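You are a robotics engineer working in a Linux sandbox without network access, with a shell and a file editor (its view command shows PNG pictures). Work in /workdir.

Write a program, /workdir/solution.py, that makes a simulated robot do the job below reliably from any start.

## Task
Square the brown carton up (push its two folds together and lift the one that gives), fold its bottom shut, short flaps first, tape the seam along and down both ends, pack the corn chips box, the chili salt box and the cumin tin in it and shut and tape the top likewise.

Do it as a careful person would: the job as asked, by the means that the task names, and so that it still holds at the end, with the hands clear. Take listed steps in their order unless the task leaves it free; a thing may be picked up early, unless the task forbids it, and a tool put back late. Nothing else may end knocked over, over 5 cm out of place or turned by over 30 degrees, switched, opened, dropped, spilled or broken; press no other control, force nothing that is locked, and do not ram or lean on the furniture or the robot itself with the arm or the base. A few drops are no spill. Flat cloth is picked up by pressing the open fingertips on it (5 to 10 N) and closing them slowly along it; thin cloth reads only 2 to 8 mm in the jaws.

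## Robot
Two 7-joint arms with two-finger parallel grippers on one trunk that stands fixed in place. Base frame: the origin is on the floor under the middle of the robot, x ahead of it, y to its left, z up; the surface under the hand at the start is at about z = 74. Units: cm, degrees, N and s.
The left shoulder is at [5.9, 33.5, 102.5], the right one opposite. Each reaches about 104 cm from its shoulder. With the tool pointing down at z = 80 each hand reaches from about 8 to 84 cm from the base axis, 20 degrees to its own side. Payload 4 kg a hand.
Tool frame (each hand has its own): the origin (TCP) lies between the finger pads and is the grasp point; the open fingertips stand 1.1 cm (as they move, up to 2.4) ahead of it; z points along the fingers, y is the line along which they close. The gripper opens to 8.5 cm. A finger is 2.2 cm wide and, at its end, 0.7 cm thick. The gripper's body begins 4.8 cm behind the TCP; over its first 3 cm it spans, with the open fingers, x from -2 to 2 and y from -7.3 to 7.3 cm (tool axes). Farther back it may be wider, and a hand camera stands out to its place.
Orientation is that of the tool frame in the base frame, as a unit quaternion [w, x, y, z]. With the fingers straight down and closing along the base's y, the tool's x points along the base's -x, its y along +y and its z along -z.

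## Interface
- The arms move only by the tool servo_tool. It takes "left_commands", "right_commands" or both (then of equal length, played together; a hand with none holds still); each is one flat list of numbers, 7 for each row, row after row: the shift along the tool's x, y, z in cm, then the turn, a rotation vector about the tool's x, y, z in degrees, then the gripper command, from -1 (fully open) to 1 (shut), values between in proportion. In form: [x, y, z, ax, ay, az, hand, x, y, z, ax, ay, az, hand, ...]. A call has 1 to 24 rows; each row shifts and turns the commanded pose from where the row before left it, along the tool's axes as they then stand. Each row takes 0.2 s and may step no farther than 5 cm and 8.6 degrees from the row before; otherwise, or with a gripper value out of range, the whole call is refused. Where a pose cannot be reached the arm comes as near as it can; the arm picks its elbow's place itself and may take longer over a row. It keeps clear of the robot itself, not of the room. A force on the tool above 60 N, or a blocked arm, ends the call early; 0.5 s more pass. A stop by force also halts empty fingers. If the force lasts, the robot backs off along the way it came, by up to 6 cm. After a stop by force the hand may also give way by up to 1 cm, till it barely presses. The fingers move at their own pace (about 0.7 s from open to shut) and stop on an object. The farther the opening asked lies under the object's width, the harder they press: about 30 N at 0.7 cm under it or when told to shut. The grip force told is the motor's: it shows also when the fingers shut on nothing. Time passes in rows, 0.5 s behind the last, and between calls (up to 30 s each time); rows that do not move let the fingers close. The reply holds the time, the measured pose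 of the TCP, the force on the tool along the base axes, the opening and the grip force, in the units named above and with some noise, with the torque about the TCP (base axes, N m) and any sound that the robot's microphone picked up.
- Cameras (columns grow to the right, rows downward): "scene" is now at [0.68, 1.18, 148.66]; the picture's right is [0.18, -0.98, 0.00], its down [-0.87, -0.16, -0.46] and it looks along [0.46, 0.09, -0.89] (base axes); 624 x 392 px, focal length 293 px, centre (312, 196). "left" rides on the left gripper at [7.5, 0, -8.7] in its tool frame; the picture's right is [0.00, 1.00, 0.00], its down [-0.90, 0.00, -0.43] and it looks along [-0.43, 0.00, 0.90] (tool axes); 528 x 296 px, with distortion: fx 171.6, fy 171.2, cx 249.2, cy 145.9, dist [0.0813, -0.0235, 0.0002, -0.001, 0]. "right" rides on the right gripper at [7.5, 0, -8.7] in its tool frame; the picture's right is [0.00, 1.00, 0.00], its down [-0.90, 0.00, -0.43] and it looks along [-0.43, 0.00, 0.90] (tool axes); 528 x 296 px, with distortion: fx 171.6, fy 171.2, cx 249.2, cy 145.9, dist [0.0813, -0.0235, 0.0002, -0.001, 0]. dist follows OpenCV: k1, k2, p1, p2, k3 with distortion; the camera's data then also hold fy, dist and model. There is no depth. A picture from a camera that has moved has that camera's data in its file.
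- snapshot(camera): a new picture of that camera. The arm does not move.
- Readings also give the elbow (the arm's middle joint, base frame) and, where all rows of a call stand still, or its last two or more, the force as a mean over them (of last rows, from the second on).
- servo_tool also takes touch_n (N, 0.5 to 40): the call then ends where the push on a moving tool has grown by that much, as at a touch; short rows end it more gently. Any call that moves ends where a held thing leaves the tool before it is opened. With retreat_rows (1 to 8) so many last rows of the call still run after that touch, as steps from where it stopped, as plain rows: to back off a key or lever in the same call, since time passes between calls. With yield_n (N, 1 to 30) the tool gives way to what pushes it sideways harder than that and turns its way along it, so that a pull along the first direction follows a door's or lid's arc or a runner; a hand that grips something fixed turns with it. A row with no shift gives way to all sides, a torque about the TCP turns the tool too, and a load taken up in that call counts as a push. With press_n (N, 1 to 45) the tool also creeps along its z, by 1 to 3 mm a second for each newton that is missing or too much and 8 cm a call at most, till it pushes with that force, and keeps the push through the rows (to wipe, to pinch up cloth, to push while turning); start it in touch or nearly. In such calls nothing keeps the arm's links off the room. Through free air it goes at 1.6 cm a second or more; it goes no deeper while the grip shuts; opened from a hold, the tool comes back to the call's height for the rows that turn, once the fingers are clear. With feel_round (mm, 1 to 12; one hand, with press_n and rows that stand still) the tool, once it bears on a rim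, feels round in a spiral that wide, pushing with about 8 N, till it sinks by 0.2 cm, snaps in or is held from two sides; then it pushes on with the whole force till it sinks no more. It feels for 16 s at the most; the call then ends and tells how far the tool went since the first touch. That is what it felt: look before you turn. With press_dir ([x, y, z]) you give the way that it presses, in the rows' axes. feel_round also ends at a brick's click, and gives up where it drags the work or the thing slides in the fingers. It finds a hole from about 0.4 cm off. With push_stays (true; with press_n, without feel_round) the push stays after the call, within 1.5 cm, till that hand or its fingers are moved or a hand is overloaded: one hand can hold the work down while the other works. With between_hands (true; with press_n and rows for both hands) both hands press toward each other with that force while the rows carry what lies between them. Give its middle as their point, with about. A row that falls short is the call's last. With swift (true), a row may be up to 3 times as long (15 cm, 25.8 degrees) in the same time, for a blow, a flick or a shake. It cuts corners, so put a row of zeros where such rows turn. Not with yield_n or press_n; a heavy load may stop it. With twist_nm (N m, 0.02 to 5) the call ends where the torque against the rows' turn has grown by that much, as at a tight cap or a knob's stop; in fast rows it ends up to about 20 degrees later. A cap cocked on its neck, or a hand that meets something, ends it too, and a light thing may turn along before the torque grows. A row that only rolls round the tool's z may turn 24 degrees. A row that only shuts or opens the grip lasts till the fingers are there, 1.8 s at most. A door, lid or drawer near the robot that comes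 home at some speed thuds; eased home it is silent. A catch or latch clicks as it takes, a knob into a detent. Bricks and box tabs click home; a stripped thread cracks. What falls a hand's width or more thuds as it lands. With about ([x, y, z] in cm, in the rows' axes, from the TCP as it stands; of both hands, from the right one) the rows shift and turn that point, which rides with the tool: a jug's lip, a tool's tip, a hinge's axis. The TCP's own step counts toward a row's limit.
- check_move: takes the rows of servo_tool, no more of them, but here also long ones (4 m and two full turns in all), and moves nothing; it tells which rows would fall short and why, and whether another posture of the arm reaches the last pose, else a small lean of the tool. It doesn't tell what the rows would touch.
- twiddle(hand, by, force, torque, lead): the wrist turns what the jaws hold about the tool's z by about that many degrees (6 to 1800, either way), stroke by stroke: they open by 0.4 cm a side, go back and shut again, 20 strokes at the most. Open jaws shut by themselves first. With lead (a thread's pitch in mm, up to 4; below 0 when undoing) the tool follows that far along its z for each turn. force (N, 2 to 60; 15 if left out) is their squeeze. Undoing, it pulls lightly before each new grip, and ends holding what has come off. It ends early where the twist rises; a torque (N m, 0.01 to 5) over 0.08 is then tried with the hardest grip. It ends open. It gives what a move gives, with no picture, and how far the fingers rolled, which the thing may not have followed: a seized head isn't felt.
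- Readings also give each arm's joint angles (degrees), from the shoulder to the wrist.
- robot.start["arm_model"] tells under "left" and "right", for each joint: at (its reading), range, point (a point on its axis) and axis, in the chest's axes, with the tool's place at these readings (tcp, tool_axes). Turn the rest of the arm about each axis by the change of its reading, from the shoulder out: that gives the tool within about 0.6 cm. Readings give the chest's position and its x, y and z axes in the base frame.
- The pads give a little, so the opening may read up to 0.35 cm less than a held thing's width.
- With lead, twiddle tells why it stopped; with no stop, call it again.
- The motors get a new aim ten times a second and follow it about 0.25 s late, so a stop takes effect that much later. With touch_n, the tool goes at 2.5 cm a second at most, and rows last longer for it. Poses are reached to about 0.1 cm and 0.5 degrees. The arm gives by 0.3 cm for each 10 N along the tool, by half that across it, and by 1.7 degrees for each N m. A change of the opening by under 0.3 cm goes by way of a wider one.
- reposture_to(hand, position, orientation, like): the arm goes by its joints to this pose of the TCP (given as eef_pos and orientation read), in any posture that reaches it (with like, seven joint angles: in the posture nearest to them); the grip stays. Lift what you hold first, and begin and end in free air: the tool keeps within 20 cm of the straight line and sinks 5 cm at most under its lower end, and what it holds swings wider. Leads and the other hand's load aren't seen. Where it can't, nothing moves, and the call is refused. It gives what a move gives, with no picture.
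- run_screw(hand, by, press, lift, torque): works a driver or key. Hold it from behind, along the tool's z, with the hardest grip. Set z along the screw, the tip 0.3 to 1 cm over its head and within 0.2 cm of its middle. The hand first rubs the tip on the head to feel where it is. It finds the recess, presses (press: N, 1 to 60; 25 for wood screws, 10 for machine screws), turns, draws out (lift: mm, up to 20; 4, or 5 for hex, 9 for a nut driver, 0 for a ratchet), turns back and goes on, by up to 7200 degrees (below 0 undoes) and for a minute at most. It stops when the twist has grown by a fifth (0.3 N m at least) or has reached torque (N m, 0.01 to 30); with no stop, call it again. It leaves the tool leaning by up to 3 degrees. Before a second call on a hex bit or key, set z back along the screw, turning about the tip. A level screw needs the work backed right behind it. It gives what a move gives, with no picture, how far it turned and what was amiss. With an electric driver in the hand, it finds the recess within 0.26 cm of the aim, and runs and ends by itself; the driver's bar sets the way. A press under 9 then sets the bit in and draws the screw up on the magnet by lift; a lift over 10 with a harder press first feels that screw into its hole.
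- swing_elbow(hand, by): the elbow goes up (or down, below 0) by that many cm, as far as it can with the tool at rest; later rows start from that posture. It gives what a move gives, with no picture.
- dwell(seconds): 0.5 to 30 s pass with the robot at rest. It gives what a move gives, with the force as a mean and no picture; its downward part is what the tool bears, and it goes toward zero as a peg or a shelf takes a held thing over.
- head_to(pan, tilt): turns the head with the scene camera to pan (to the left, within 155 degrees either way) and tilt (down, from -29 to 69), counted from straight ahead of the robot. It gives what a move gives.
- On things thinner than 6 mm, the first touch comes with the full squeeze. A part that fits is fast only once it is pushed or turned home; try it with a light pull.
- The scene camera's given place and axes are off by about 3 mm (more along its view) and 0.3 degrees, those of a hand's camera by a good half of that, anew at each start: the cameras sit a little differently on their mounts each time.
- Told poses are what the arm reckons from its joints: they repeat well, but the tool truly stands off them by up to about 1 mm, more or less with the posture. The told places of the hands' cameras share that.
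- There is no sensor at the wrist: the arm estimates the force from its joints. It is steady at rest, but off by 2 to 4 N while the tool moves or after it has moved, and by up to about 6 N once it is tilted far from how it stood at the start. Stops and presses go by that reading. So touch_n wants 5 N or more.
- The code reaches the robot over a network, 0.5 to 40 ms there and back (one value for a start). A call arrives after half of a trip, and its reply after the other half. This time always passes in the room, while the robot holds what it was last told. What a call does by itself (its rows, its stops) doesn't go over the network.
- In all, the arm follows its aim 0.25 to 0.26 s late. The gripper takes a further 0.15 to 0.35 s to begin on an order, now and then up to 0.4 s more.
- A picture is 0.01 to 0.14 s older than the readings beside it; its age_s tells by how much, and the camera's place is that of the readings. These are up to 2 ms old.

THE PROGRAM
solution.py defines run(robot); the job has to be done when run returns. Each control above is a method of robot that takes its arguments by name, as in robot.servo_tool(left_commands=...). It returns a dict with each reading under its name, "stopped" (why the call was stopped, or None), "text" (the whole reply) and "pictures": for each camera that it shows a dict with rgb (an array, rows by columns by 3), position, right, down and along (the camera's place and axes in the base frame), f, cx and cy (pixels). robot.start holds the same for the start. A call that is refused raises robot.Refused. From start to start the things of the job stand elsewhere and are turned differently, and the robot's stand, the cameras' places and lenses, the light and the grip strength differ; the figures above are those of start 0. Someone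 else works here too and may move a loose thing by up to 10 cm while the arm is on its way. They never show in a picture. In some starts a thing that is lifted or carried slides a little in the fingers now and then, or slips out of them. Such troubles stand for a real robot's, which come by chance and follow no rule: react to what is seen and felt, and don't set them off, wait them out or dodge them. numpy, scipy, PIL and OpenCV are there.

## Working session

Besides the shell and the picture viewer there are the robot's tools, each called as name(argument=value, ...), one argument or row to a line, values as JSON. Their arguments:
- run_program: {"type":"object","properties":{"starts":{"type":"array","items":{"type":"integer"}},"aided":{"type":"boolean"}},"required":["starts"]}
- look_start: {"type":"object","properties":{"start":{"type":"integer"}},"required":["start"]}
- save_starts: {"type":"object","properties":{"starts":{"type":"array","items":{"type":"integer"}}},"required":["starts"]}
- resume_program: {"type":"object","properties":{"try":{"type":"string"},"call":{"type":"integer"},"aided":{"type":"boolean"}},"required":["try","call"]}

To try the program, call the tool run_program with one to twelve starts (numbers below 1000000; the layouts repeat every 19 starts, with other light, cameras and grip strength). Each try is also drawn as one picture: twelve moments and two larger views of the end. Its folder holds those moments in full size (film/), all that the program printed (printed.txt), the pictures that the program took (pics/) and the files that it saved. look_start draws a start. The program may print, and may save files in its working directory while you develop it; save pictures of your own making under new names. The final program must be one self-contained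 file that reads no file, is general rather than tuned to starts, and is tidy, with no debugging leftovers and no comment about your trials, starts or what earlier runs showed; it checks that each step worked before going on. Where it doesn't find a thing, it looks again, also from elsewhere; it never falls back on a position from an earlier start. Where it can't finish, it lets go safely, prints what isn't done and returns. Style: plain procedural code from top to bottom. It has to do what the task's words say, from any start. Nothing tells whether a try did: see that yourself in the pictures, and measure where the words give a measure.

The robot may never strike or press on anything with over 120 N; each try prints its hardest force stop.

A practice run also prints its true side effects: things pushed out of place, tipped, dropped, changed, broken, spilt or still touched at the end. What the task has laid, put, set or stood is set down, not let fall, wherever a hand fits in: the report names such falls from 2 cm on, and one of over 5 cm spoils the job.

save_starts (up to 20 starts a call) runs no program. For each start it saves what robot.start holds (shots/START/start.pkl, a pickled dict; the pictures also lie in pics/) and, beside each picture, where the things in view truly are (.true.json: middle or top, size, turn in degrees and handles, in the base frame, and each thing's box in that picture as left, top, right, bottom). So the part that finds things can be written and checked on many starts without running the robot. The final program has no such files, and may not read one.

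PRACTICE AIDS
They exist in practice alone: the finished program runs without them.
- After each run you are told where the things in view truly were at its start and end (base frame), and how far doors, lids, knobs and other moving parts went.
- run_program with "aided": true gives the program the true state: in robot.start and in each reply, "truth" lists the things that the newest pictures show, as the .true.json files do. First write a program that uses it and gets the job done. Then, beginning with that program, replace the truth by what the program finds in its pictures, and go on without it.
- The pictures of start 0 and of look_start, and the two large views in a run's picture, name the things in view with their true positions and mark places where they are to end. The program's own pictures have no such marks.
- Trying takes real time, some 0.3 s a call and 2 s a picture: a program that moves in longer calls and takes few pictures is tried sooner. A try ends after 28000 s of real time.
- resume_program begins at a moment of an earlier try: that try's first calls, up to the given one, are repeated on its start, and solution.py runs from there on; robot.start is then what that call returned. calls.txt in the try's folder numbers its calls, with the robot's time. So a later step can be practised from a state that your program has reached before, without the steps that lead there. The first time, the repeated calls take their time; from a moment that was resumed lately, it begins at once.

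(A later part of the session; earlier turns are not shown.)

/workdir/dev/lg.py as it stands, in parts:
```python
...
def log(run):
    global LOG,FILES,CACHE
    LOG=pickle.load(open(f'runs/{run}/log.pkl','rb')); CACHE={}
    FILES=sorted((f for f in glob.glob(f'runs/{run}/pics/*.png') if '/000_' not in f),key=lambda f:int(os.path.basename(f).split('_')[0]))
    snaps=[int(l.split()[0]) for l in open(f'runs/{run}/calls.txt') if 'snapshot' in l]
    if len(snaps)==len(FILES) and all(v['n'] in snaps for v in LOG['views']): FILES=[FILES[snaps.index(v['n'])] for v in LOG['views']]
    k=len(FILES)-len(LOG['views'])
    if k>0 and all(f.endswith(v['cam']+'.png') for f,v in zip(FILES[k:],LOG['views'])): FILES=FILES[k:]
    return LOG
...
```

View /workdir/view/b.png

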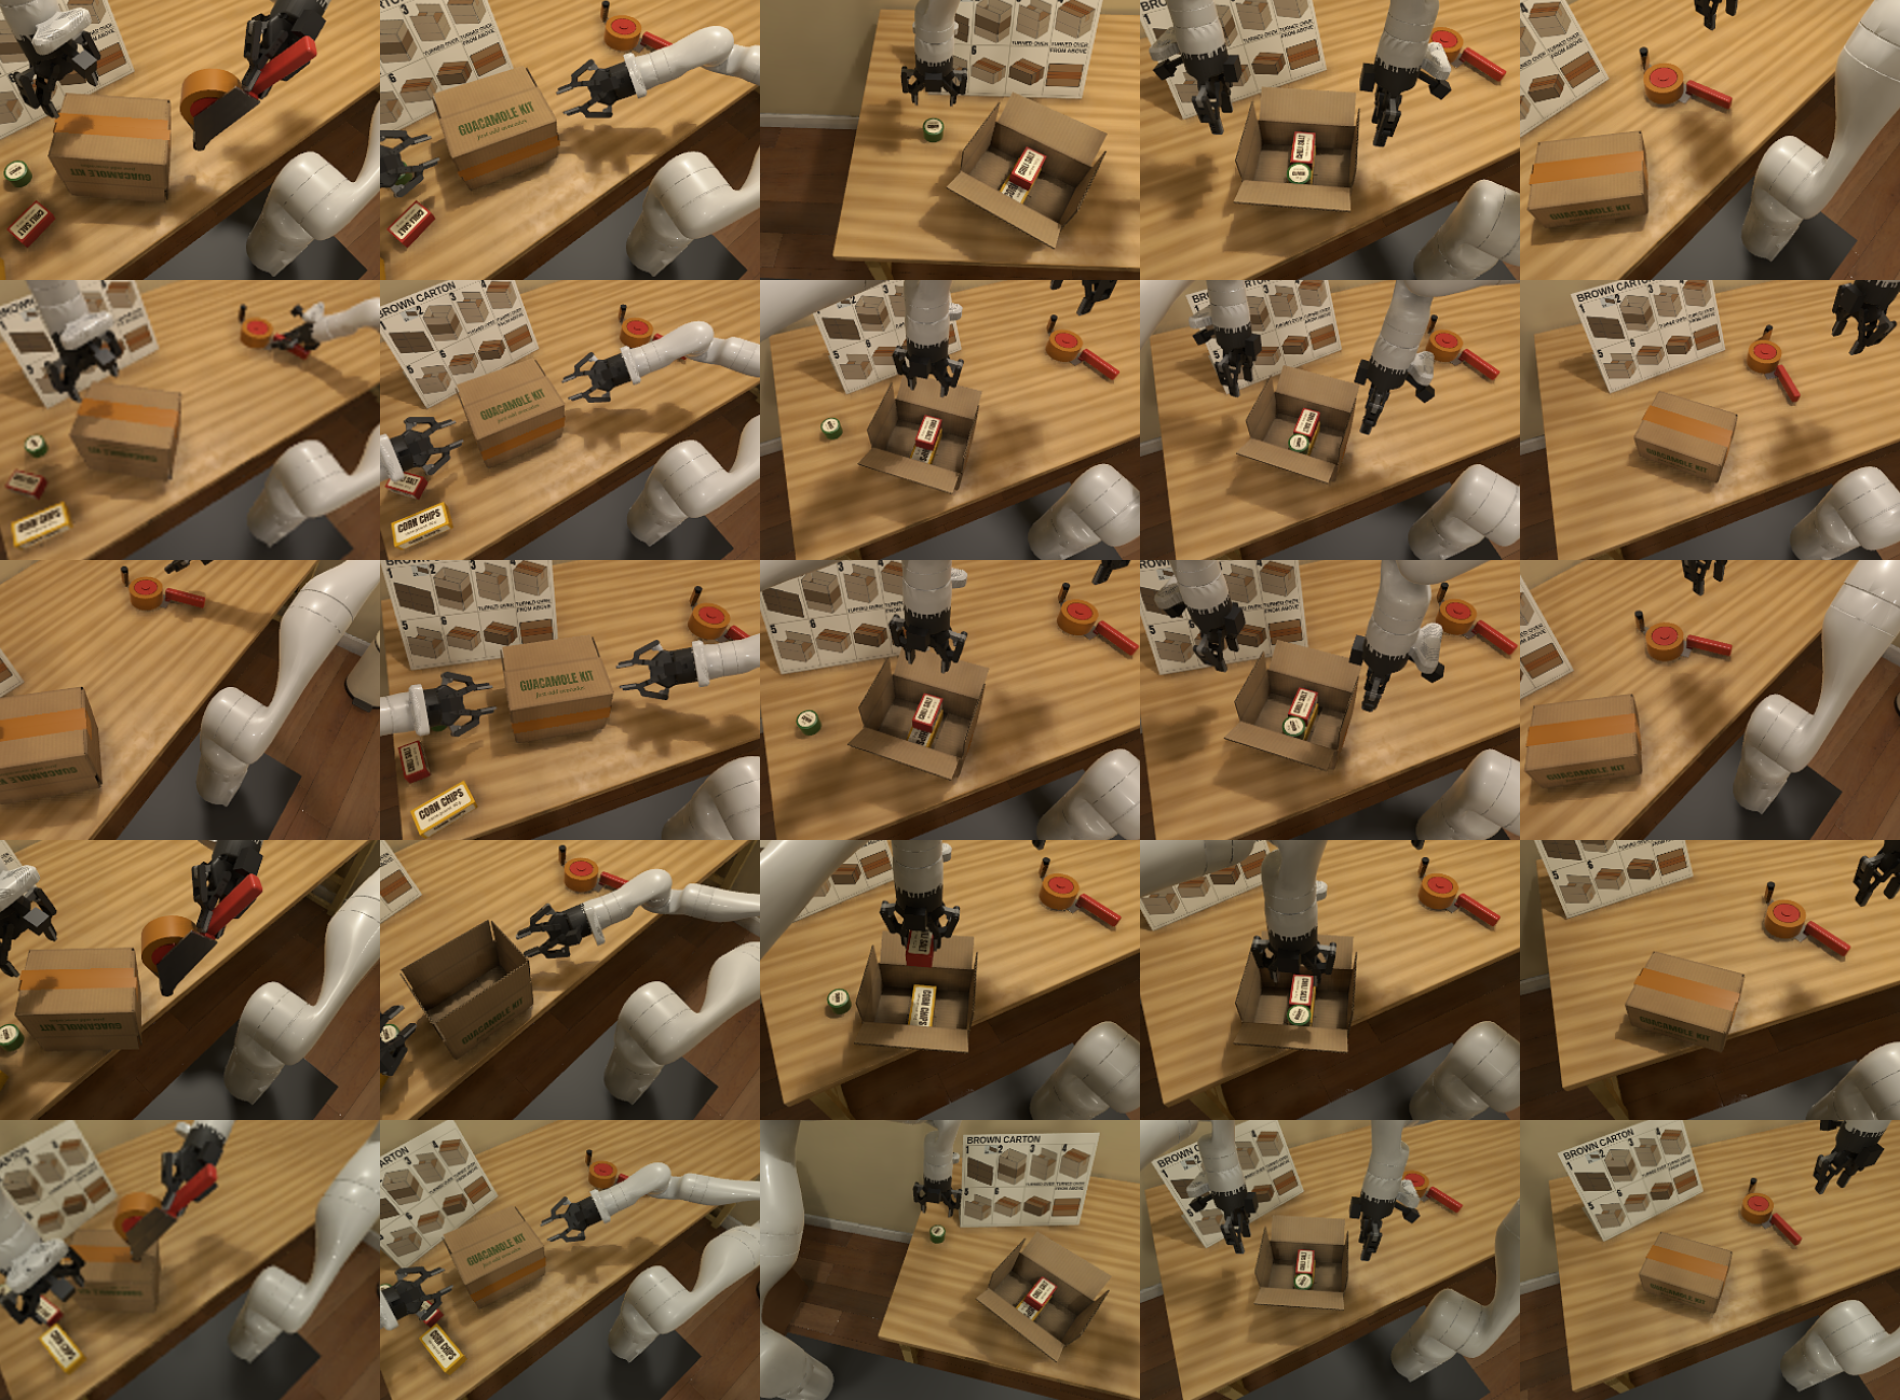

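View /workdir/runs/091_start147/film.png

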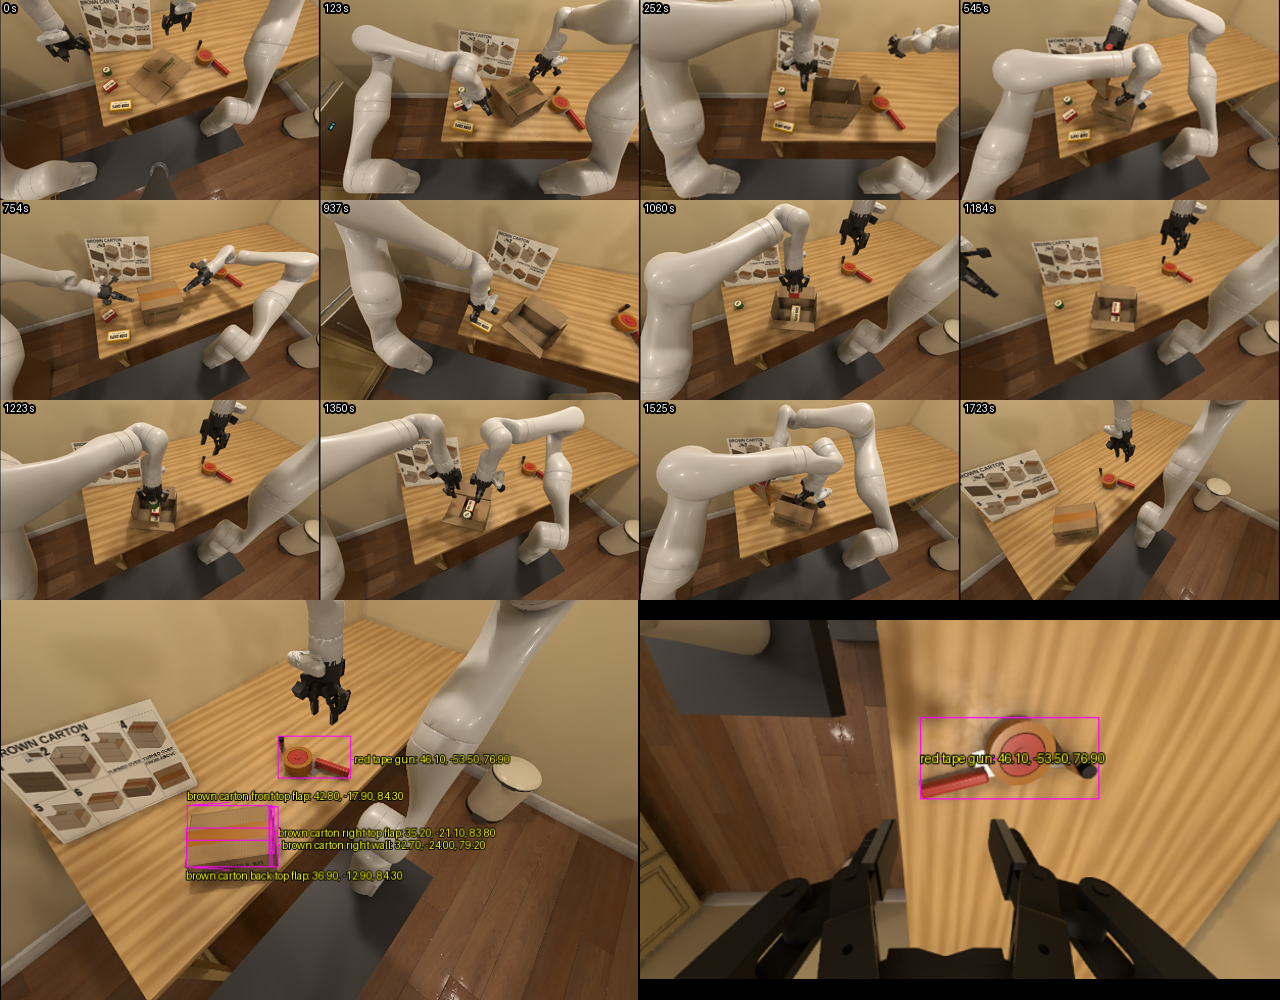

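```bash
cd /workdir && grep -n "^def " solution.py | tail -70; head -3 runs/091_start147/calls.txt | cut -c1-200; ls runs/091_start147/pics | grep png | tr '\n' ' '
```

```text
1381:def dragging_options(start, end):
1385:def rolling_options(frame, before, after, angle):
1390:def sliding_options(start, end, up):
1396:def moving_options(name, start, end, clearing):
1405:def packing_options(name, start, carton):
1414:def grid(xs, ys, yaws, wanted):
1421:def first_good(frames, plans, most=40, least=0.1):
1437:def choose_flat_place(least):
1460:def carton_places(frames, room):
1471:def way_to(frame):
1476:def sealing_plans(frame):
1483:def choose_sealing_place():
1490:def choose_rolling_place(rolls):
1501:def choose_packing_place(names):
1518:def choose_place_apart(name):
1530:def choose_spot(name, carton):
1544:def gun_plan(frame, slant, jaws=5.5):
1548:def gun_area():
1552:def gun_places():
1559:def choose_gun_place(slant=SLANTS[0]):
1564:def hanging_options(start, end):
1573:def choose_hanging_place():
1590:def approach(name, options, skip=()):
1611:def forces():
1615:def pushes(zero):
1620:def feel(hand, waypoint_at, depths, wanted, direction):
1631:def pick_up(name, hand, path, size):
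1642:def set_down(hand, pose, jaws, firmly, deepest=1.3):
1651:def let_go(hand):
1659:def withdraw():
1675:def move_good(name, options, carton=None):
1699:def set_aside(name, carton):
1713:def make_way(choose):
1729:def pack(name):
1751:def take_gun(slant):
1759:def lay_gun(frame):
1769:def put_gun_aside():
1774:def right_gun():
1793:def move_gun(end):
1804:def fetch_gun():
1811:def return_gun():
1828:def make_room():
1845:def square_up():
1874:def carry(options, stance, end=None):
1893:def carry_to(end):
1898:def turn_up(side):
1910:def bend(paths, deepest, seconds, long, expected, least):
1929:def stand_for_sealing(enough):
1939:def fold_short_flaps():
1944:def fold_long_flaps():
1949:def spread_flaps():
1957:def lid():
1961:def gun_at(along, height, tilt):
1965:def roll_to(*places, step=0.5):
1969:def roller():
1974:def roll_on_top(alongs, tilts):
1979:def left_at(make, along, height, lean):
1984:def hold_lid(along, lean):
1989:def heard(sound):
1993:def stick_tape():
2006:def tape_along_seam(first):
2021:def tape_round_edge(along):
2035:def tape_down_and_cut():
2050:def tape():
2066:def begin(robot):
2079:def start_over():
2089:def clear_hands():
2098:def attempt(what, step, tries=4):
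2111:def job():
2123:def run(robot):
1 2.8 s servo_tool
2 5.4 s reposture_to
3 7.8 s reposture_to
000_left.png 000_right.png 000_scene.png 008_left.png 009_right.png 011_scene.png 013_scene.png 028_scene.png 029_left.png 030_right.png 048_scene.png 049_left.png 050_right.png 068_scene.png 069_left.png 070_right.png 080_scene.png 081_left.png 082_right.png 100_scene.png 101_left.png 102_right.png 111_scene.png 112_left.png 113_right.png 130_scene.png 131_left.png 132_right.png 141_scene.png 142_left.png 143_right.png 148_scene.png 149_left.png 150_right.png 168_scene.png 169_left.png 170_right.png 185_scene.png 186_left.png 187_right.png 205_scene.png 206_left.png 207_right.png 214_scene.png 215_right.png 219_right.png 284_right.png 286_scene.png 287_left.png 288_right.png 374_scene.png 375_left.png 376_right.png 399_scene.png 400_right.png 415_scene.png 416_left.png 417_right.png 425_scene.png 426_left.png 427_right.png 444_scene.png 445_left.png 446_right.png 456_scene.png 457_left.png 458_right.png 468_scene.png 469_left.png 470_right.png 480_scene.png 481_left.png 482_right.png 498_scene.png 499_left.png 500_right.png 508_scene.png 509_left.png 510_right.png 522_scene.png 523_left.png 524_right.png 537_scene.png 538_left.png 539_right.png 548_scene.png 549_left.png 557_scene.png 558_left.png 574_scene.png 575_left.png 583_scene.png 584_left.png 590_left.png 591_right.png 593_scene.png 595_scene.png 598_scene.png 599_left.png 608_scene.png 609_left.png 626_scene.png 627_left.png 633_scene.png 634_left.png 642_scene.png 643_left.png 670_left.png 671_right.png 673_scene.png 675_scene.png 679_scene.png 680_left.png 688_scene.png 689_left.png 704_scene.png 705_left.png 713_scene.png 714_left.png 715_right.png 723_scene.png 724_left.png 725_right.png 740_scene.png 741_left.png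 742_right.png 758_scene.png 759_left.png 760_right.png 778_scene.png 779_left.png 780_right.png 796_scene.png 797_left.png 798_right.png 808_scene.png 809_right.png 813_right.png 840_right.png 842_scene.png 843_left.png 844_right.png 930_scene.png 931_left.png 932_right.png 950_scene.png 951_right.png 
```

```bash
cd /workdir && awk '{print}' runs/091_start147/calls.txt | cut -c1-150 | sed -n 500,660p
```

```text
500 980.7 s servo_tool
501 982.0 s servo_tool
502 983.4 s servo_tool
503 984.7 s servo_tool
504 987.2 s servo_tool
505 990.1 s servo_tool
506 992.5 s servo_tool
507 992.5 s snapshot
508 992.8 s snapshot
509 996.2 s reposture_to
510 998.3 s reposture_to
511 1000.0 s reposture_to
512 1001.8 s reposture_to
513 1003.3 s reposture_to
514 1005.2 s servo_tool
515 1006.6 s head_to
516 1006.7 s snapshot
517 1006.9 s snapshot
518 1012.8 s servo_tool
519 1014.3 s dwell
520 1019.6 s servo_tool
521 1021.6 s reposture_to
522 1023.5 s reposture_to
523 1023.5 s snapshot
524 1023.8 s snapshot
525 1025.5 s head_to
526 1025.6 s snapshot
527 1027.3 s head_to
528 1027.3 s snapshot
529 1032.7 s reposture_to
530 1034.7 s reposture_to
531 1034.7 s snapshot
532 1035.0 s snapshot
533 1041.5 s servo_tool
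534 1042.2 s servo_tool
535 1044.5 s servo_tool
536 1049.9 s servo_tool
537 1050.8 s servo_tool
538 1056.1 s servo_tool
539 1058.2 s servo_tool
540 1059.6 s head_to
541 1059.6 s snapshot
542 1059.9 s snapshot
543 1061.5 s servo_tool
544 1066.8 s servo_tool
545 1069.5 s servo_tool
546 1070.8 s servo_tool
547 1072.1 s servo_tool
548 1073.5 s servo_tool
549 1074.8 s servo_tool
550 1076.1 s servo_tool
551 1077.4 s servo_tool
552 1078.7 s servo_tool
553 1080.1 s servo_tool
554 1081.4 s servo_tool
555 1082.7 s servo_tool
556 1085.7 s servo_tool
557 1088.8 s servo_tool
558 1090.3 s servo_tool
559 1090.3 s snapshot
560 1090.6 s snapshot
561 1093.8 s reposture_to
562 1095.6 s reposture_to
563 1096.7 s reposture_to
564 1098.6 s servo_tool
565 1100.0 s head_to
566 1100.1 s snapshot
567 1100.4 s snapshot
568 1106.4 s servo_tool
569 1107.2 s servo_tool
570 1109.5 s servo_tool
571 1114.8 s servo_tool
572 1120.1 s servo_tool
573 1121.7 s servo_tool
574 1123.1 s head_to
575 1123.1 s snapshot
576 1123.4 s snapshot
577 1124.9 s servo_tool
578 1130.2 s servo_tool
579 1132.3 s servo_tool
580 1133.8 s dwell
581 1139.2 s servo_tool
582 1144.5 s servo_tool
583 1146.0 s servo_tool
584 1151.3 s servo_tool
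585 1155.0 s servo_tool
586 1156.4 s servo_tool
587 1157.7 s servo_tool
588 1159.0 s servo_tool
589 1160.3 s servo_tool
590 1161.7 s servo_tool
591 1163.0 s servo_tool
592 1164.3 s servo_tool
593 1165.6 s servo_tool
594 1166.9 s servo_tool
595 1168.2 s servo_tool
596 1170.8 s servo_tool
597 1173.9 s servo_tool
598 1178.6 s servo_tool
599 1181.2 s reposture_to
600 1183.6 s reposture_to
601 1186.0 s reposture_to
602 1186.1 s snapshot
603 1186.3 s snapshot
604 1187.7 s head_to
605 1187.7 s snapshot
606 1189.5 s head_to
607 1189.5 s snapshot
608 1194.9 s reposture_to
609 1197.3 s reposture_to
610 1199.7 s reposture_to
611 1199.7 s snapshot
612 1200.0 s snapshot
613 1206.3 s servo_tool
614 1207.0 s servo_tool
615 1209.3 s servo_tool
616 1214.7 s servo_tool
617 1220.0 s servo_tool
618 1221.5 s servo_tool
619 1222.8 s head_to
620 1222.9 s snapshot
621 1223.2 s snapshot
622 1224.7 s servo_tool
623 1230.1 s servo_tool
624 1232.0 s servo_tool
625 1233.3 s servo_tool
626 1234.6 s servo_tool
627 1235.9 s servo_tool
628 1237.3 s servo_tool
629 1238.6 s servo_tool
630 1239.9 s servo_tool
631 1241.2 s servo_tool
632 1242.5 s servo_tool
633 1245.1 s servo_tool
634 1248.0 s servo_tool
635 1249.3 s servo_tool
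636 1249.3 s snapshot
637 1249.6 s snapshot
638 1254.7 s reposture_to
639 1256.3 s reposture_to
640 1258.2 s reposture_to
641 1259.9 s servo_tool
642 1261.8 s reposture_to
643 1263.7 s reposture_to
644 1265.7 s servo_tool
645 1265.7 s snapshot
646 1266.0 s snapshot
647 1266.2 s snapshot
648 1272.3 s servo_tool
649 1273.3 s servo_tool
650 1275.4 s servo_tool
651 1277.3 s servo_tool
652 1278.8 s servo_tool
653 1280.2 s servo_tool
654 1281.9 s servo_tool
655 1281.9 s snapshot
656 1282.2 s snapshot
657 1282.4 s snapshot
658 1286.6 s reposture_to
659 1288.2 s reposture_to
660 1289.7 s servo_tool
```

```bash
cd /workdir && sed -n 1588,1750p solution.py; sed -n 2048,2150p solution.py
```

```text
# ---------------------------------------------------------------- handling

def approach(name, options, skip=()):
    """Bring the hands to the start of the best of the paths made for a thing's place, and look again.

    Returns those paths for the place where the thing is then seen.
    """
    for _ in range(4):
        before = dict(S.where)
        chosen = best_plan(options(S.where[name]), [name, *skip])
        if not chosen:
            raise Failed(f'the arms cannot work on the {name} where it is')
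        take_up(chosen)
        if S.held['right'] == 'tape gun':
            look_at_grip()
        locate(name)
        paths = options(S.where[name]).get(chosen.key)
        if (paths and all(alike(before[n], S.where[n], 2, 10) for n in before)
                and all(alike(a[0], b[0], 3, 10) for hand in paths for a, b in zip(paths[hand], chosen.paths[hand]))):
            return paths
    raise Failed(f'the {name} does not stay in its place')


def forces():
    return {hand: force(hand) for hand in HANDS}


def pushes(zero):
    """How hard each hand pushes, counted from an earlier reading."""
    return [np.linalg.norm(force(hand) - zero[hand]) for hand in HANDS]


def feel(hand, waypoint_at, depths, wanted, direction):
    """Press step by step in a direction until the push has grown by so much; returns the depth."""
    go({hand: [waypoint_at(depths[0])]}, 0.5, 3)
    zero = force(hand)
    for depth in depths[1:]:
        go({hand: [waypoint_at(depth)]}, 0.3, 3)
        if (zero - force(hand)) @ direction >= wanted:
            return depth
    raise Failed(f'the {hand} hand does not meet what it should')


def pick_up(name, hand, path, size):
    """Go down with the open hand, shut it on a thing that is so wide, and lift that to the path's end."""
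    descend({hand: path[:2]})
    go({hand: [(path[1][0], 0)]}, rest=6)
    if abs(width(hand) - size) > 0.6:
        raise Failed(f'the {name} is not between the fingers')
    S.held[hand] = name
    del S.where[name]
    go({hand: [(path[-1][0], 0)]}, 1.0, 2)


def set_down(hand, pose, jaws, firmly, deepest=1.3):
    """Lower what a hand holds to about a pose until it stands, open the hand and lift it."""
    descend({hand: [raised((pose, 0), 2.4)]})
    depth = feel(hand, lambda d: raised((pose, 0), -d), np.arange(-2.4, deepest, 0.3), firmly, -Z)
    empty(hand)
    go({hand: [raised((pose, jaws), -depth)]}, rest=5)
    go({hand: [raised((pose, jaws), 12)]}, 1.0)


def let_go(hand):
    """Lower what a hand holds until it stands on something, and open the hand."""
    held = S.goal[hand]
    feel(hand, lambda d: raised(held, -d), np.arange(0, held[0][2, 3] - TABLE_Z, 0.4), 6, -Z)
    empty(hand)
    go({hand: [(aim(hand), 7)]}, rest=5)


def withdraw():
    """Open the hands that hold nothing, back both out of whatever they touch, and lift them."""
    for hand in HANDS:
        pose, jaws = S.goal[hand]
        jaws = 7 if jaws == 0 and not S.held[hand] else jaws
        back = pose @ shift(0, 0, -2.5)
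        rise = np.clip(TABLE_Z + 30 - back[2, 3], 0, 16)
        if rise or jaws != S.goal[hand][1]:
            try:
                go({hand: [(pose, jaws)] * 5 + [(back, jaws), raised((back, jaws), rise)]}, 1.0)
            except Failed as trouble:
                print(f'lifting the {hand} hand: {trouble}')


# ---------------------------------------------------------------- the goods

def move_good(name, options, carton=None):
    """Take one of the goods along one of the paths and set it down; if that fails, put it back."""
    (hand, path), = approach(name, options, ['carton'] if carton is not None else []).items()
    start, carton = S.where[name], carton if carton is None else S.where['carton']
    S.doubtful.add(name)
    pick_up(name, hand, path[:4], S.size[name][1])
    try:
        go({hand: path[4:7]}, 1.5, 2)
        correction = np.eye(4)
        if carton is not None:
            locate('carton')
            correction = S.where['carton'] @ np.linalg.inv(carton)
        over, place = (correction @ pose for pose, _ in path[6:8])
        go({hand: [(over, 0)]}, 1.0)
        set_down(hand, place, path[8][1], 4, 1.3 if carton is None else 1.3 + PACKED[name][1])
        go({hand: [(over, path[8][1])]}, 1.5)
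    except Failed:
        if S.held[hand]:
            go({hand: [raised(S.goal[hand], path[6][0][2, 3] - aim(hand)[2, 3]), *path[5:2:-1]]}, 1.0)
            set_down(hand, path[2][0], path[1][1], 4)
            S.where[name] = start
        raise


def set_aside(name, carton):
    """Move one of the goods away from a place that the carton needs; tells whether there was another spot for it."""
    if S.stance != 'flat' and not moving_options(name, S.where[name], S.where[name], 15):
        frame = choose_place_apart(name)
        if frame is not None:
            carry_to(frame)
    spot = choose_spot(name, carton)
    if spot is not None:
        move_good(name, lambda frame: moving_options(name, frame, spot, 15))
        S.where[name] = spot
        locate(name)
    return spot is not None


def make_way(choose):
    """A place for the carton; goods that leave no room for one are set aside first, the nearest first."""
    frame, goods = choose(), [name for name in GOODS if name in S.where]
    while frame is None:
        with supposing(where={name: pose for name, pose in S.where.items() if name not in GOODS}):
            wanted = choose()
        if wanted is not None:
            goods.sort(key=lambda name: apart(S.where[name], wanted)[0])
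        shifted = wanted is not None and next((name for name in goods if set_aside(name, wanted)), None)
        if not shifted:
            raise Failed('there is no place to work on the carton')
        goods.remove(shifted)
        frame = choose()
    return frame


def pack(name):
    """Set one of the goods down in the carton; if it has slipped in, it is taken again where a hand fits."""
    def options(frame):
        return packing_options(name, frame, S.where['carton'])

    if name in S.packed:
        frame = S.where['carton'] @ S.packed.pop(name)
        S.where[name] = frame
        if name not in S.slipped or not best_plan(options(frame), [name, 'carton'], GOOD):
            note_packed()
            return
    elif mark_of(best_plan(options(S.where[name]), [name, 'carton'], GOOD)) < 0.15:
        carry_to(make_way(lambda: choose_packing_place([name])))
    S.slipped.discard(name)
    move_good(name, options, S.where['carton'])
    if not find(name, look(S.where['carton']), in_carton(name)):
        raise Failed(f'the {name} is not to be seen in the carton')
    note_packed()


# ---------------------------------------------------------------- the tape gun



def tape():
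    with supposing(liked=stand_for_sealing(0.1).starts[0]):
        fetch_gun()
    approach('carton', lambda frame: {0: placed(frame, taping_paths(S.stance, S.grip))})
    hold_lid(6, 15)
    tape_round_edge(tape_along_seam(stick_tape()))
    S.taped.add(S.stance)
    S.flaps.update({(S.stance, long, spin): 90 for long in (0, 1) for spin in (0, 180)})
    tape_down_and_cut()
    go({'left': [left_at(on_lid, -6, 9, -10)]}, 1.0)
    if match(tape_model(), look(lid()), lid()[None], 0.3)[0][0] <= 0:
        raise Failed('there is no tape on the seam')


# ---------------------------------------------------------------- the job

def begin(robot):
    S.robot, S.last, S.pan = robot, robot.start, robot.start['head pan, tilt'][0]
    S.usual = {camera: usual_tones(picture['rgb']) for camera, picture in robot.start['pictures'].items()}
    S.arm = {hand: read_arm(hand, robot.start) for hand in HANDS}
    S.goal = {hand: (pose_of(hand), OPEN) for hand in HANDS}
    S.held, S.load = dict.fromkeys(HANDS), dict.fromkeys(HANDS, NO_LOAD)
    S.where, S.shape, S.size, S.table, S.home = {}, dict(SHAPES), dict(GOODS), None, None
    S.stance, S.face, S.crease, S.hoped, S.heard, S.liked = 'flat', 1, 0.85, [], [], {}
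    S.flaps = {(end, long, spin): 0 for end in ('bottom', 'top') for long in (0, 1) for spin in (0, 180)}
    S.taped, S.doubtful, S.slipped, S.packed = set(), set(), set(), {}
    S.head_errors, S.random = [np.zeros(3)], np.random.default_rng(1)


def start_over():
    for hand in HANDS:
        if S.held[hand] in GOODS:
            let_go(hand)
    withdraw()
    survey()
    note_packed()
    put_gun_aside()


def clear_hands():
    for hand in HANDS:
        if S.held[hand]:
            let_go(hand)
    withdraw()
    for hand in HANDS:
        park(hand)


def attempt(what, step, tries=4):
    """Do a step; after a failure, take the hands away, look at everything anew and do it again."""
    for count in range(tries):
        try:
            if count:
                start_over()
            step()
            return True
        except Exception as trouble:
            print(f'{what}: {trouble}')
    return False


def job():
    steps = [('find the things', start_over), ('square the carton up', square_up)]
    for side in ('bottom', 'top'):
        steps += [(f'turn the {side} up', partial(turn_up, side))]
        if side == 'top':
            steps += [('spread the flaps', spread_flaps)]
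            steps += [(f'pack the {name}', partial(pack, name)) for name in GOODS]
        steps += [(f'fold the short {side} flaps', fold_short_flaps), (f'fold the long {side} flaps', fold_long_flaps),
                  (f'tape the {side}', tape)]
    return steps


def run(robot):
    begin(robot)
    steps = job()
    while steps and attempt(*steps[0]):
        steps.pop(0)
    if steps:
        attempt('lift the hands', withdraw, 1)
    undone = [what for what, _ in steps]
    for what, step in (('put the tape gun back', return_gun), ('clear the hands', clear_hands)):
        if not attempt(what, step):
            undone.append(what)
    print('Not done: ' + '; '.join(undone) if undone else 'The carton is packed and taped shut.')
```

```bash
cd /workdir && python3 - <<'E'
import cv2,numpy as np
d='runs/091_start147/pics/'
names=['557_scene','558_left','574_scene','575_left','583_scene','584_left','590_left','598_scene','599_left','608_scene','609_left','626_scene','627_left','633_scene','634_left','642_scene','643_left','670_left','679_scene','680_left']
t=[]
for n in names:
    i=cv2.resize(cv2.imread(d+n+'.png'),(470,290),interpolation=cv2.INTER_AREA)
    cv2.putText(i,n,(5,20),0,.6,(0,255,255),2); t.append(i)
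cv2.imwrite('view/c.png',np.vstack([np.hstack(t[k:k+4]) for k in range(0,20,4)]))
E
```

```text
(no output)
```

View /workdir/view/c.png

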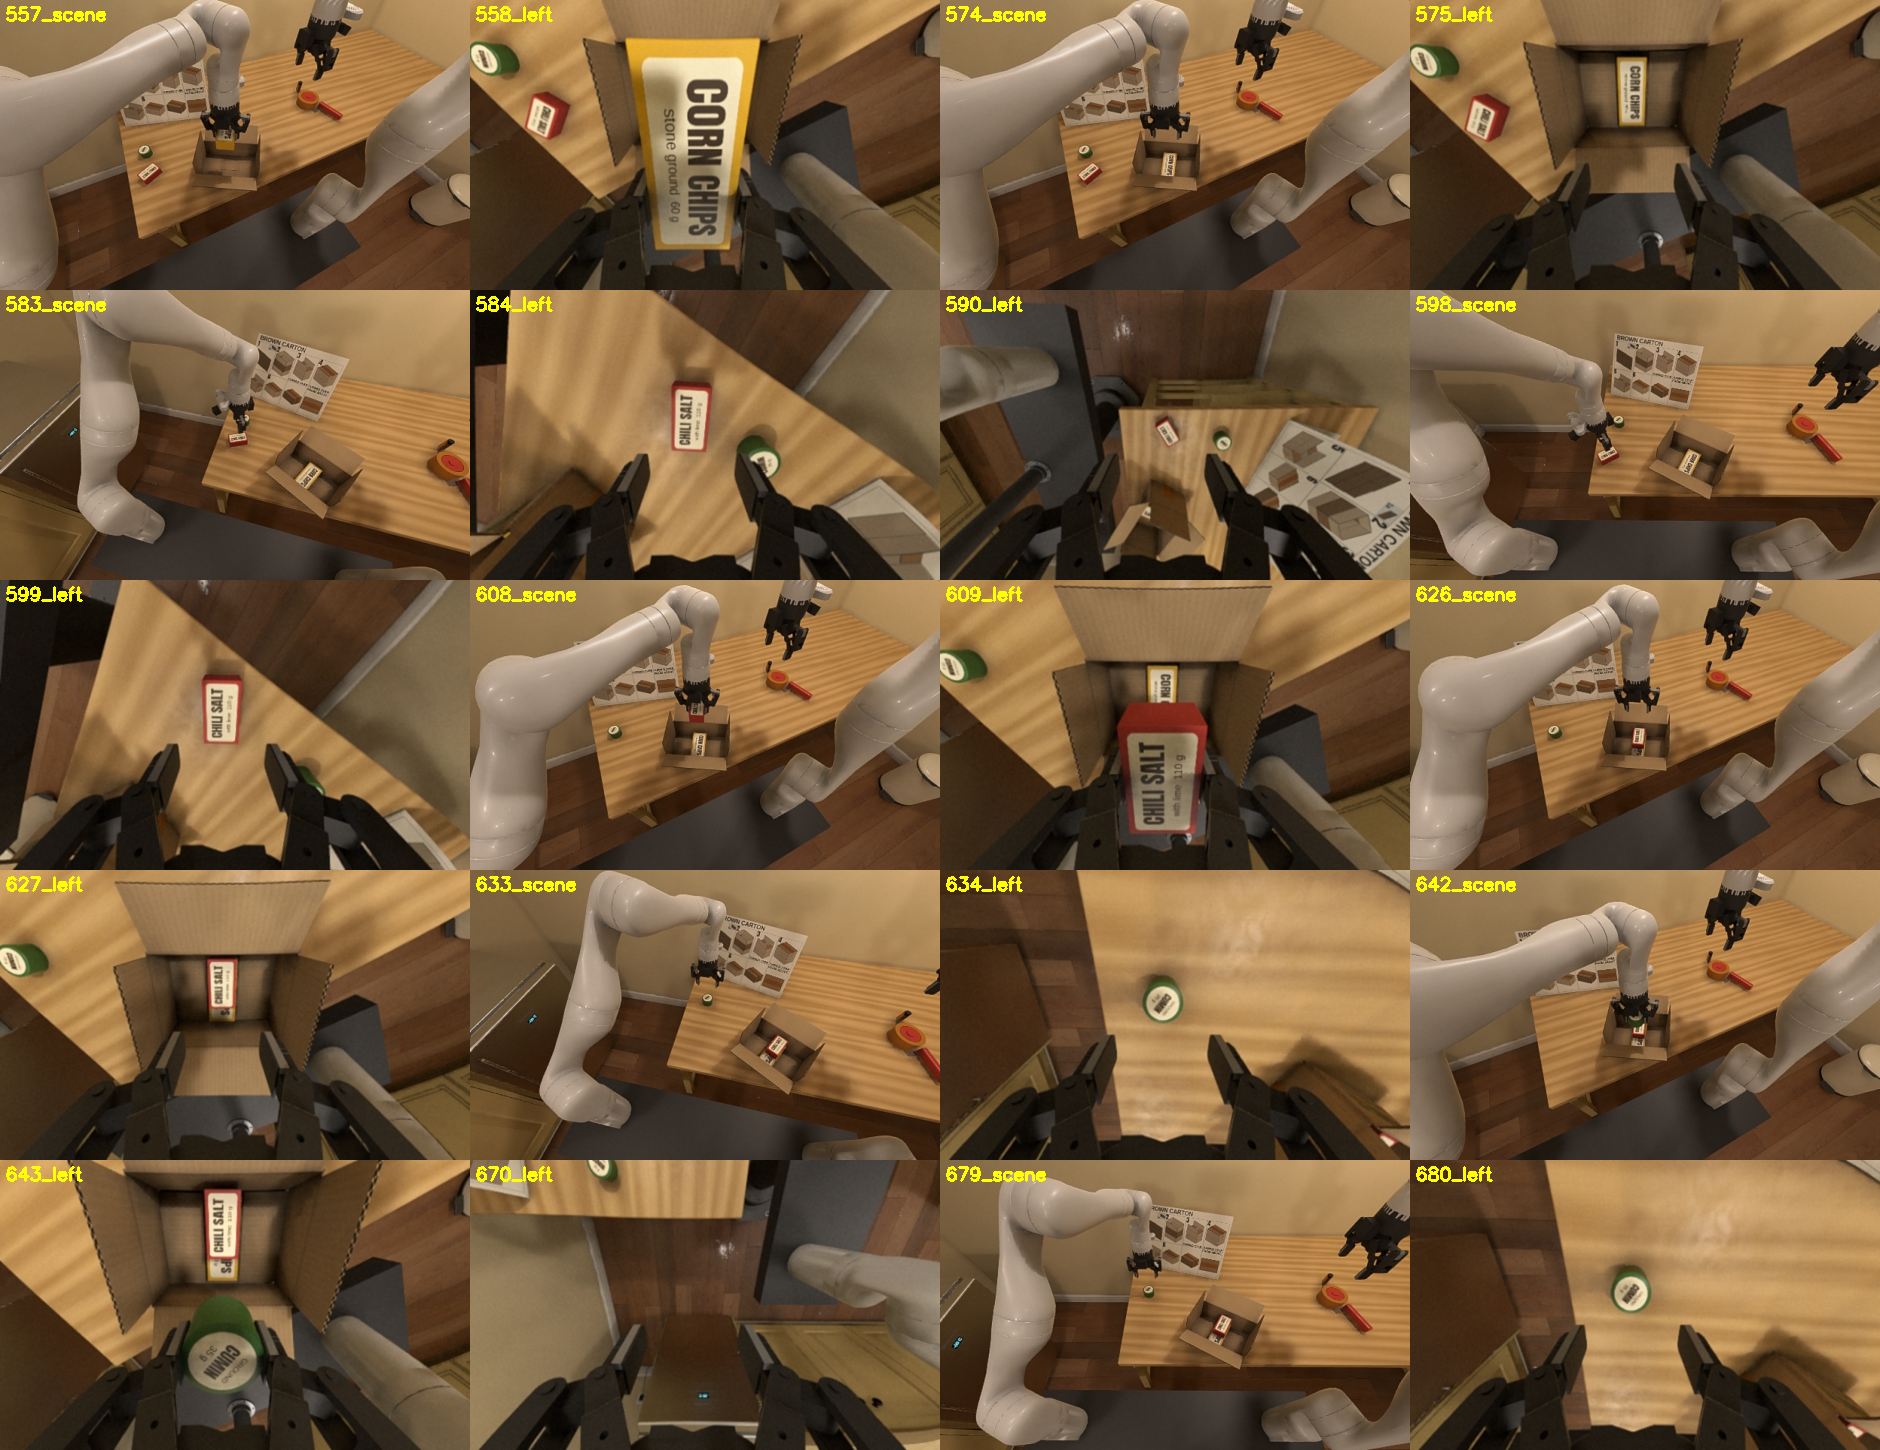

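```bash
cd /workdir && python3 - <<'E'
import cv2,numpy as np,glob,os
rows=[]
for d in sorted(glob.glob('runs/091_start*')):
    fs=sorted(glob.glob(d+'/pics/*.png'),key=lambda f:int(os.path.basename(f).split('_')[0]))
    sc=[f for f in fs if 'scene' in f]; le=[f for f in fs if 'left' in f]; ri=[f for f in fs if 'right' in f]
    t=[]
    for f,crop in ((sc[-2],(.3,.72,.3,.7)),(le[-1],(0,1,.1,.9)),(sc[-1],(.25,.9,.15,.7))):
        i=cv2.imread(f);h,w=i.shape[:2]
        i=cv2.resize(i[int(crop[0]*h):int(crop[1]*h),int(crop[2]*w):int(crop[3]*w)],(320,230),interpolation=cv2.INTER_CUBIC)
        cv2.putText(i,d[-3:]+' '+os.path.basename(f)[:-4],(5,16),0,.5,(0,255,255),1); t.append(i)
    rows.append(np.hstack(t))
cv2.imwrite('view/d.png',np.hstack([np.vstack(rows[:5]),np.vstack(rows[5:])]))
E
ls runs/091_start153/pics | grep png | tr '\n' ' '; sed -n 1985,2048p solution.py
```

```text
000_left.png 000_right.png 000_scene.png 007_left.png 008_right.png 011_scene.png 013_scene.png 021_scene.png 022_right.png 028_right.png 047_scene.png 048_right.png 070_scene.png 071_left.png 072_right.png 087_scene.png 088_left.png 089_right.png 102_scene.png 103_left.png 104_right.png 119_scene.png 120_left.png 121_right.png 141_scene.png 142_left.png 143_right.png 154_scene.png 155_left.png 156_right.png 175_scene.png 176_left.png 177_right.png 186_scene.png 187_left.png 188_right.png 193_scene.png 194_left.png 195_right.png 212_scene.png 213_left.png 214_right.png 230_scene.png 231_left.png 232_right.png 248_scene.png 249_left.png 250_right.png 257_scene.png 258_right.png 262_right.png 274_right.png 275_scene.png 276_left.png 277_right.png 367_scene.png 368_left.png 369_right.png 388_scene.png 389_right.png 407_scene.png 408_left.png 409_right.png 417_scene.png 418_left.png 419_right.png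 434_scene.png 435_left.png 436_right.png 444_scene.png 445_left.png 446_right.png 454_scene.png 455_left.png 456_right.png 464_scene.png 465_left.png 466_right.png 482_scene.png 483_left.png 484_right.png 492_scene.png 493_left.png 494_right.png 507_scene.png 508_left.png 509_right.png 522_scene.png 523_left.png 524_right.png 537_scene.png 538_left.png 547_left.png 548_right.png 550_scene.png 552_scene.png 560_scene.png 561_left.png 569_scene.png 570_left.png 586_scene.png 587_left.png 593_scene.png 594_left.png 602_scene.png 603_left.png 618_scene.png 619_left.png 625_scene.png 626_left.png 632_scene.png 633_left.png 651_scene.png 652_left.png 663_scene.png 664_left.png 665_right.png 673_scene.png 674_left.png 675_right.png 690_scene.png 691_left.png 692_right.png 708_scene.png 709_left.png 710_right.png 729_scene.png 730_left.png 731_right.png 747_scene.png 748_left.png 749_right.png 759_scene.png 760_right.png 764_right.png 775_right.png 777_scene.png 778_left.png 779_right.png 865_scene.png 866_left.png 867_right.png 884_scene.png 885_right.png     go({'left': [left_at(on_lid, along, 5.5, lean)]}, 1.5)
    feel('left', lambda d: left_at(on_lid, along, -d, lean), [-5.5, *np.arange(0.5, 2.6, 0.3)], 19, -Z)


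def heard(sound):
    return any(sound in text for text in S.heard)


def stick_tape():
    """Press the tape's end on the first end wall; it is heard unrolling once it holds. Returns how far in that was."""
    for nudge in (0, 0.9, -1.8):
        S.grip, S.heard = shift(0, 0, nudge) @ S.grip, []
        roll_to((-14.5, -LEG, FIRST), step=1.5)
        first = feel('right', lambda d: gun_at(d, -LEG, FIRST), np.arange(-14, -8.5, 0.25), 8.5, lid()[:3, 0])
        roll_to((first, 1 - LEG, FIRST), step=0.4)
        if heard('rip'):
            return first
    roll_to((-17, -3, FIRST), step=1.5)
    raise Failed('the tape does not stick')


def tape_along_seam(first):
    """Roll up the first end and over the lid, while the left hand holds the flaps ahead of the gun, then behind it."""
    start = roller()[0]
    roll_to((first, 0, FIRST), step=0.4)
    roll_to((first, 1.7, FIRST), (start + 2, 1.8, FIRST), step=0.3)
    top = -feel('right', lambda d: gun_at(start + 2, -d, FIRST), np.arange(-1.8, 0.5, 0.12), 8, -Z)
    roll_to((-5, top, FIRST))
    go({'left': [left_at(on_lid, 6, 4, 15)]}, 0.7)
    go({'left': [left_at(beside_lid, 6, 0, 15), left_at(beside_lid, -6, 0, -10)]})
    roll_on_top(np.linspace(-3, 7, 6), np.linspace(FIRST - 4, CUTTING, 6))
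    hold_lid(-6, -10)
    roll_on_top(np.linspace(7.5, start + 21.5, 5), np.linspace(CUTTING - 5, LAST, 5))
    return start + 22


def tape_round_edge(along):
    """Roll off the lid: outward while the card holds the roller back, downward while it does not."""
    height = roller()[1] - 0.7
    while along < 16:
        roll_to((along, height, LAST))
        if np.any(roller() - (along, height) > (0.7, 0.2)):
            along += 0.25
        elif height > -0.8:
            height -= 0.35
        else:
            return
    raise Failed('the roller does not come to the end of the carton')


def tape_down_and_cut():
    """Roll down the last end, and tilt the gun until its blade cuts the tape."""
    for height in np.linspace(-1.4, -LEG, 5):
        last = roller()[0] - 0.55
        roll_to((last, height, LAST), step=0.4)
    S.heard = []
    for tilt in range(-49, -24, 3):
        roll_to((last, -LEG, tilt))
        if heard('snap'):
            roll_to((last + 3.5, -LEG, tilt))
            roll_to((17, -3, CUTTING), step=1.5)
            return
    raise Failed('the tape is not cut')
```

View /workdir/view/d.png

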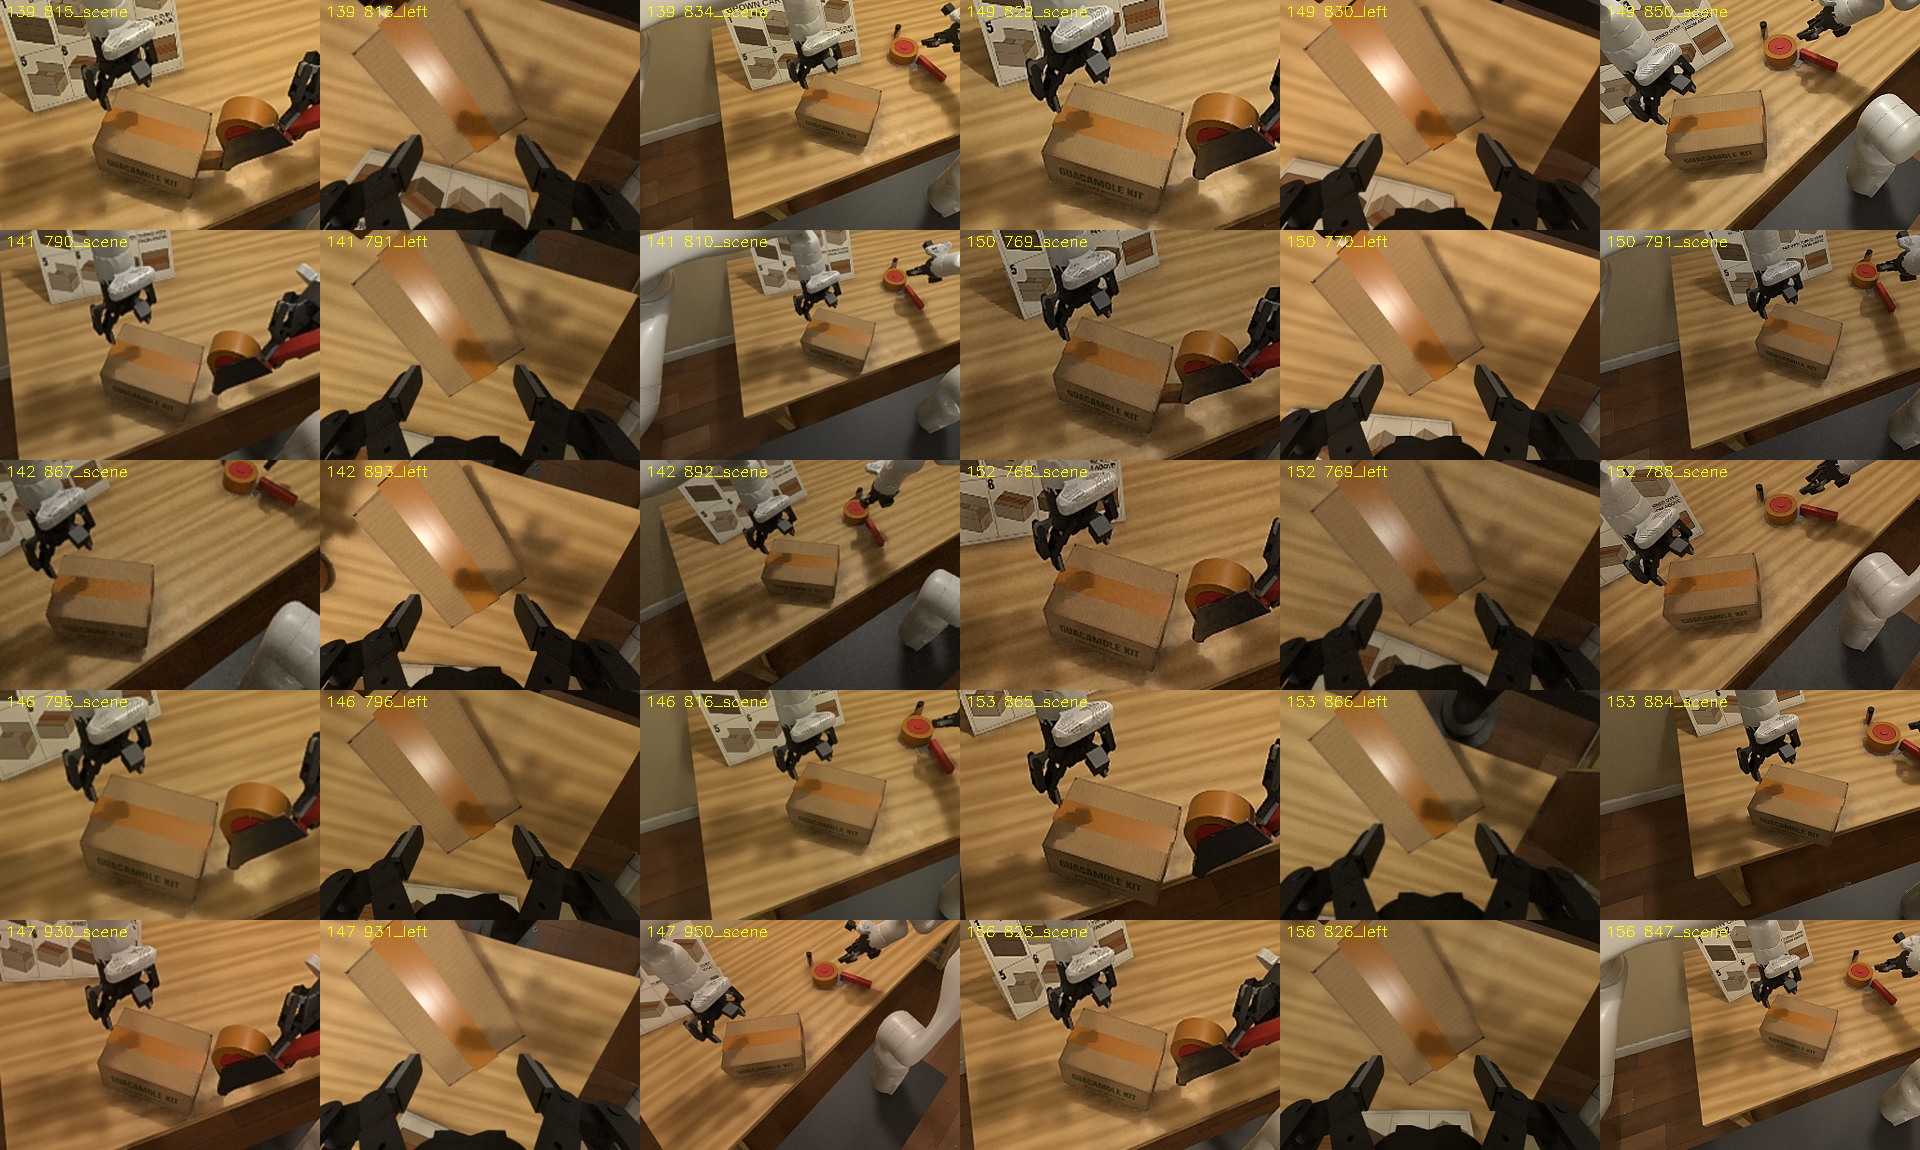

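```bash
cd /workdir && python3 - <<'E'
import cv2,numpy as np,glob,os
def crop(f,c,size=(620,440)):
    i=cv2.imread(f);h,w=i.shape[:2]
    i=cv2.resize(i[int(c[0]*h):int(c[1]*h),int(c[2]*w):int(c[3]*w)],size,interpolation=cv2.INTER_CUBIC)
    cv2.putText(i,f.split('/')[1][-3:]+' '+os.path.basename(f)[:-4],(5,18),0,.6,(0,255,255),2); return i
r=[]
for s,a,b in ((139,815,834),(150,769,791),(141,790,810)):
    d=f'runs/091_start{s}/pics/'
    r.append(np.hstack([crop(d+f'{a}_scene.png',(.42,.72,.42,.7)),crop(d+f'{a+2}_right.png',(0,1,0,1)),crop(d+f'{b}_scene.png',(.42,.72,.36,.64))]))
cv2.imwrite('view/e.png',np.vstack(r))
E
```

```text
(no output)
```

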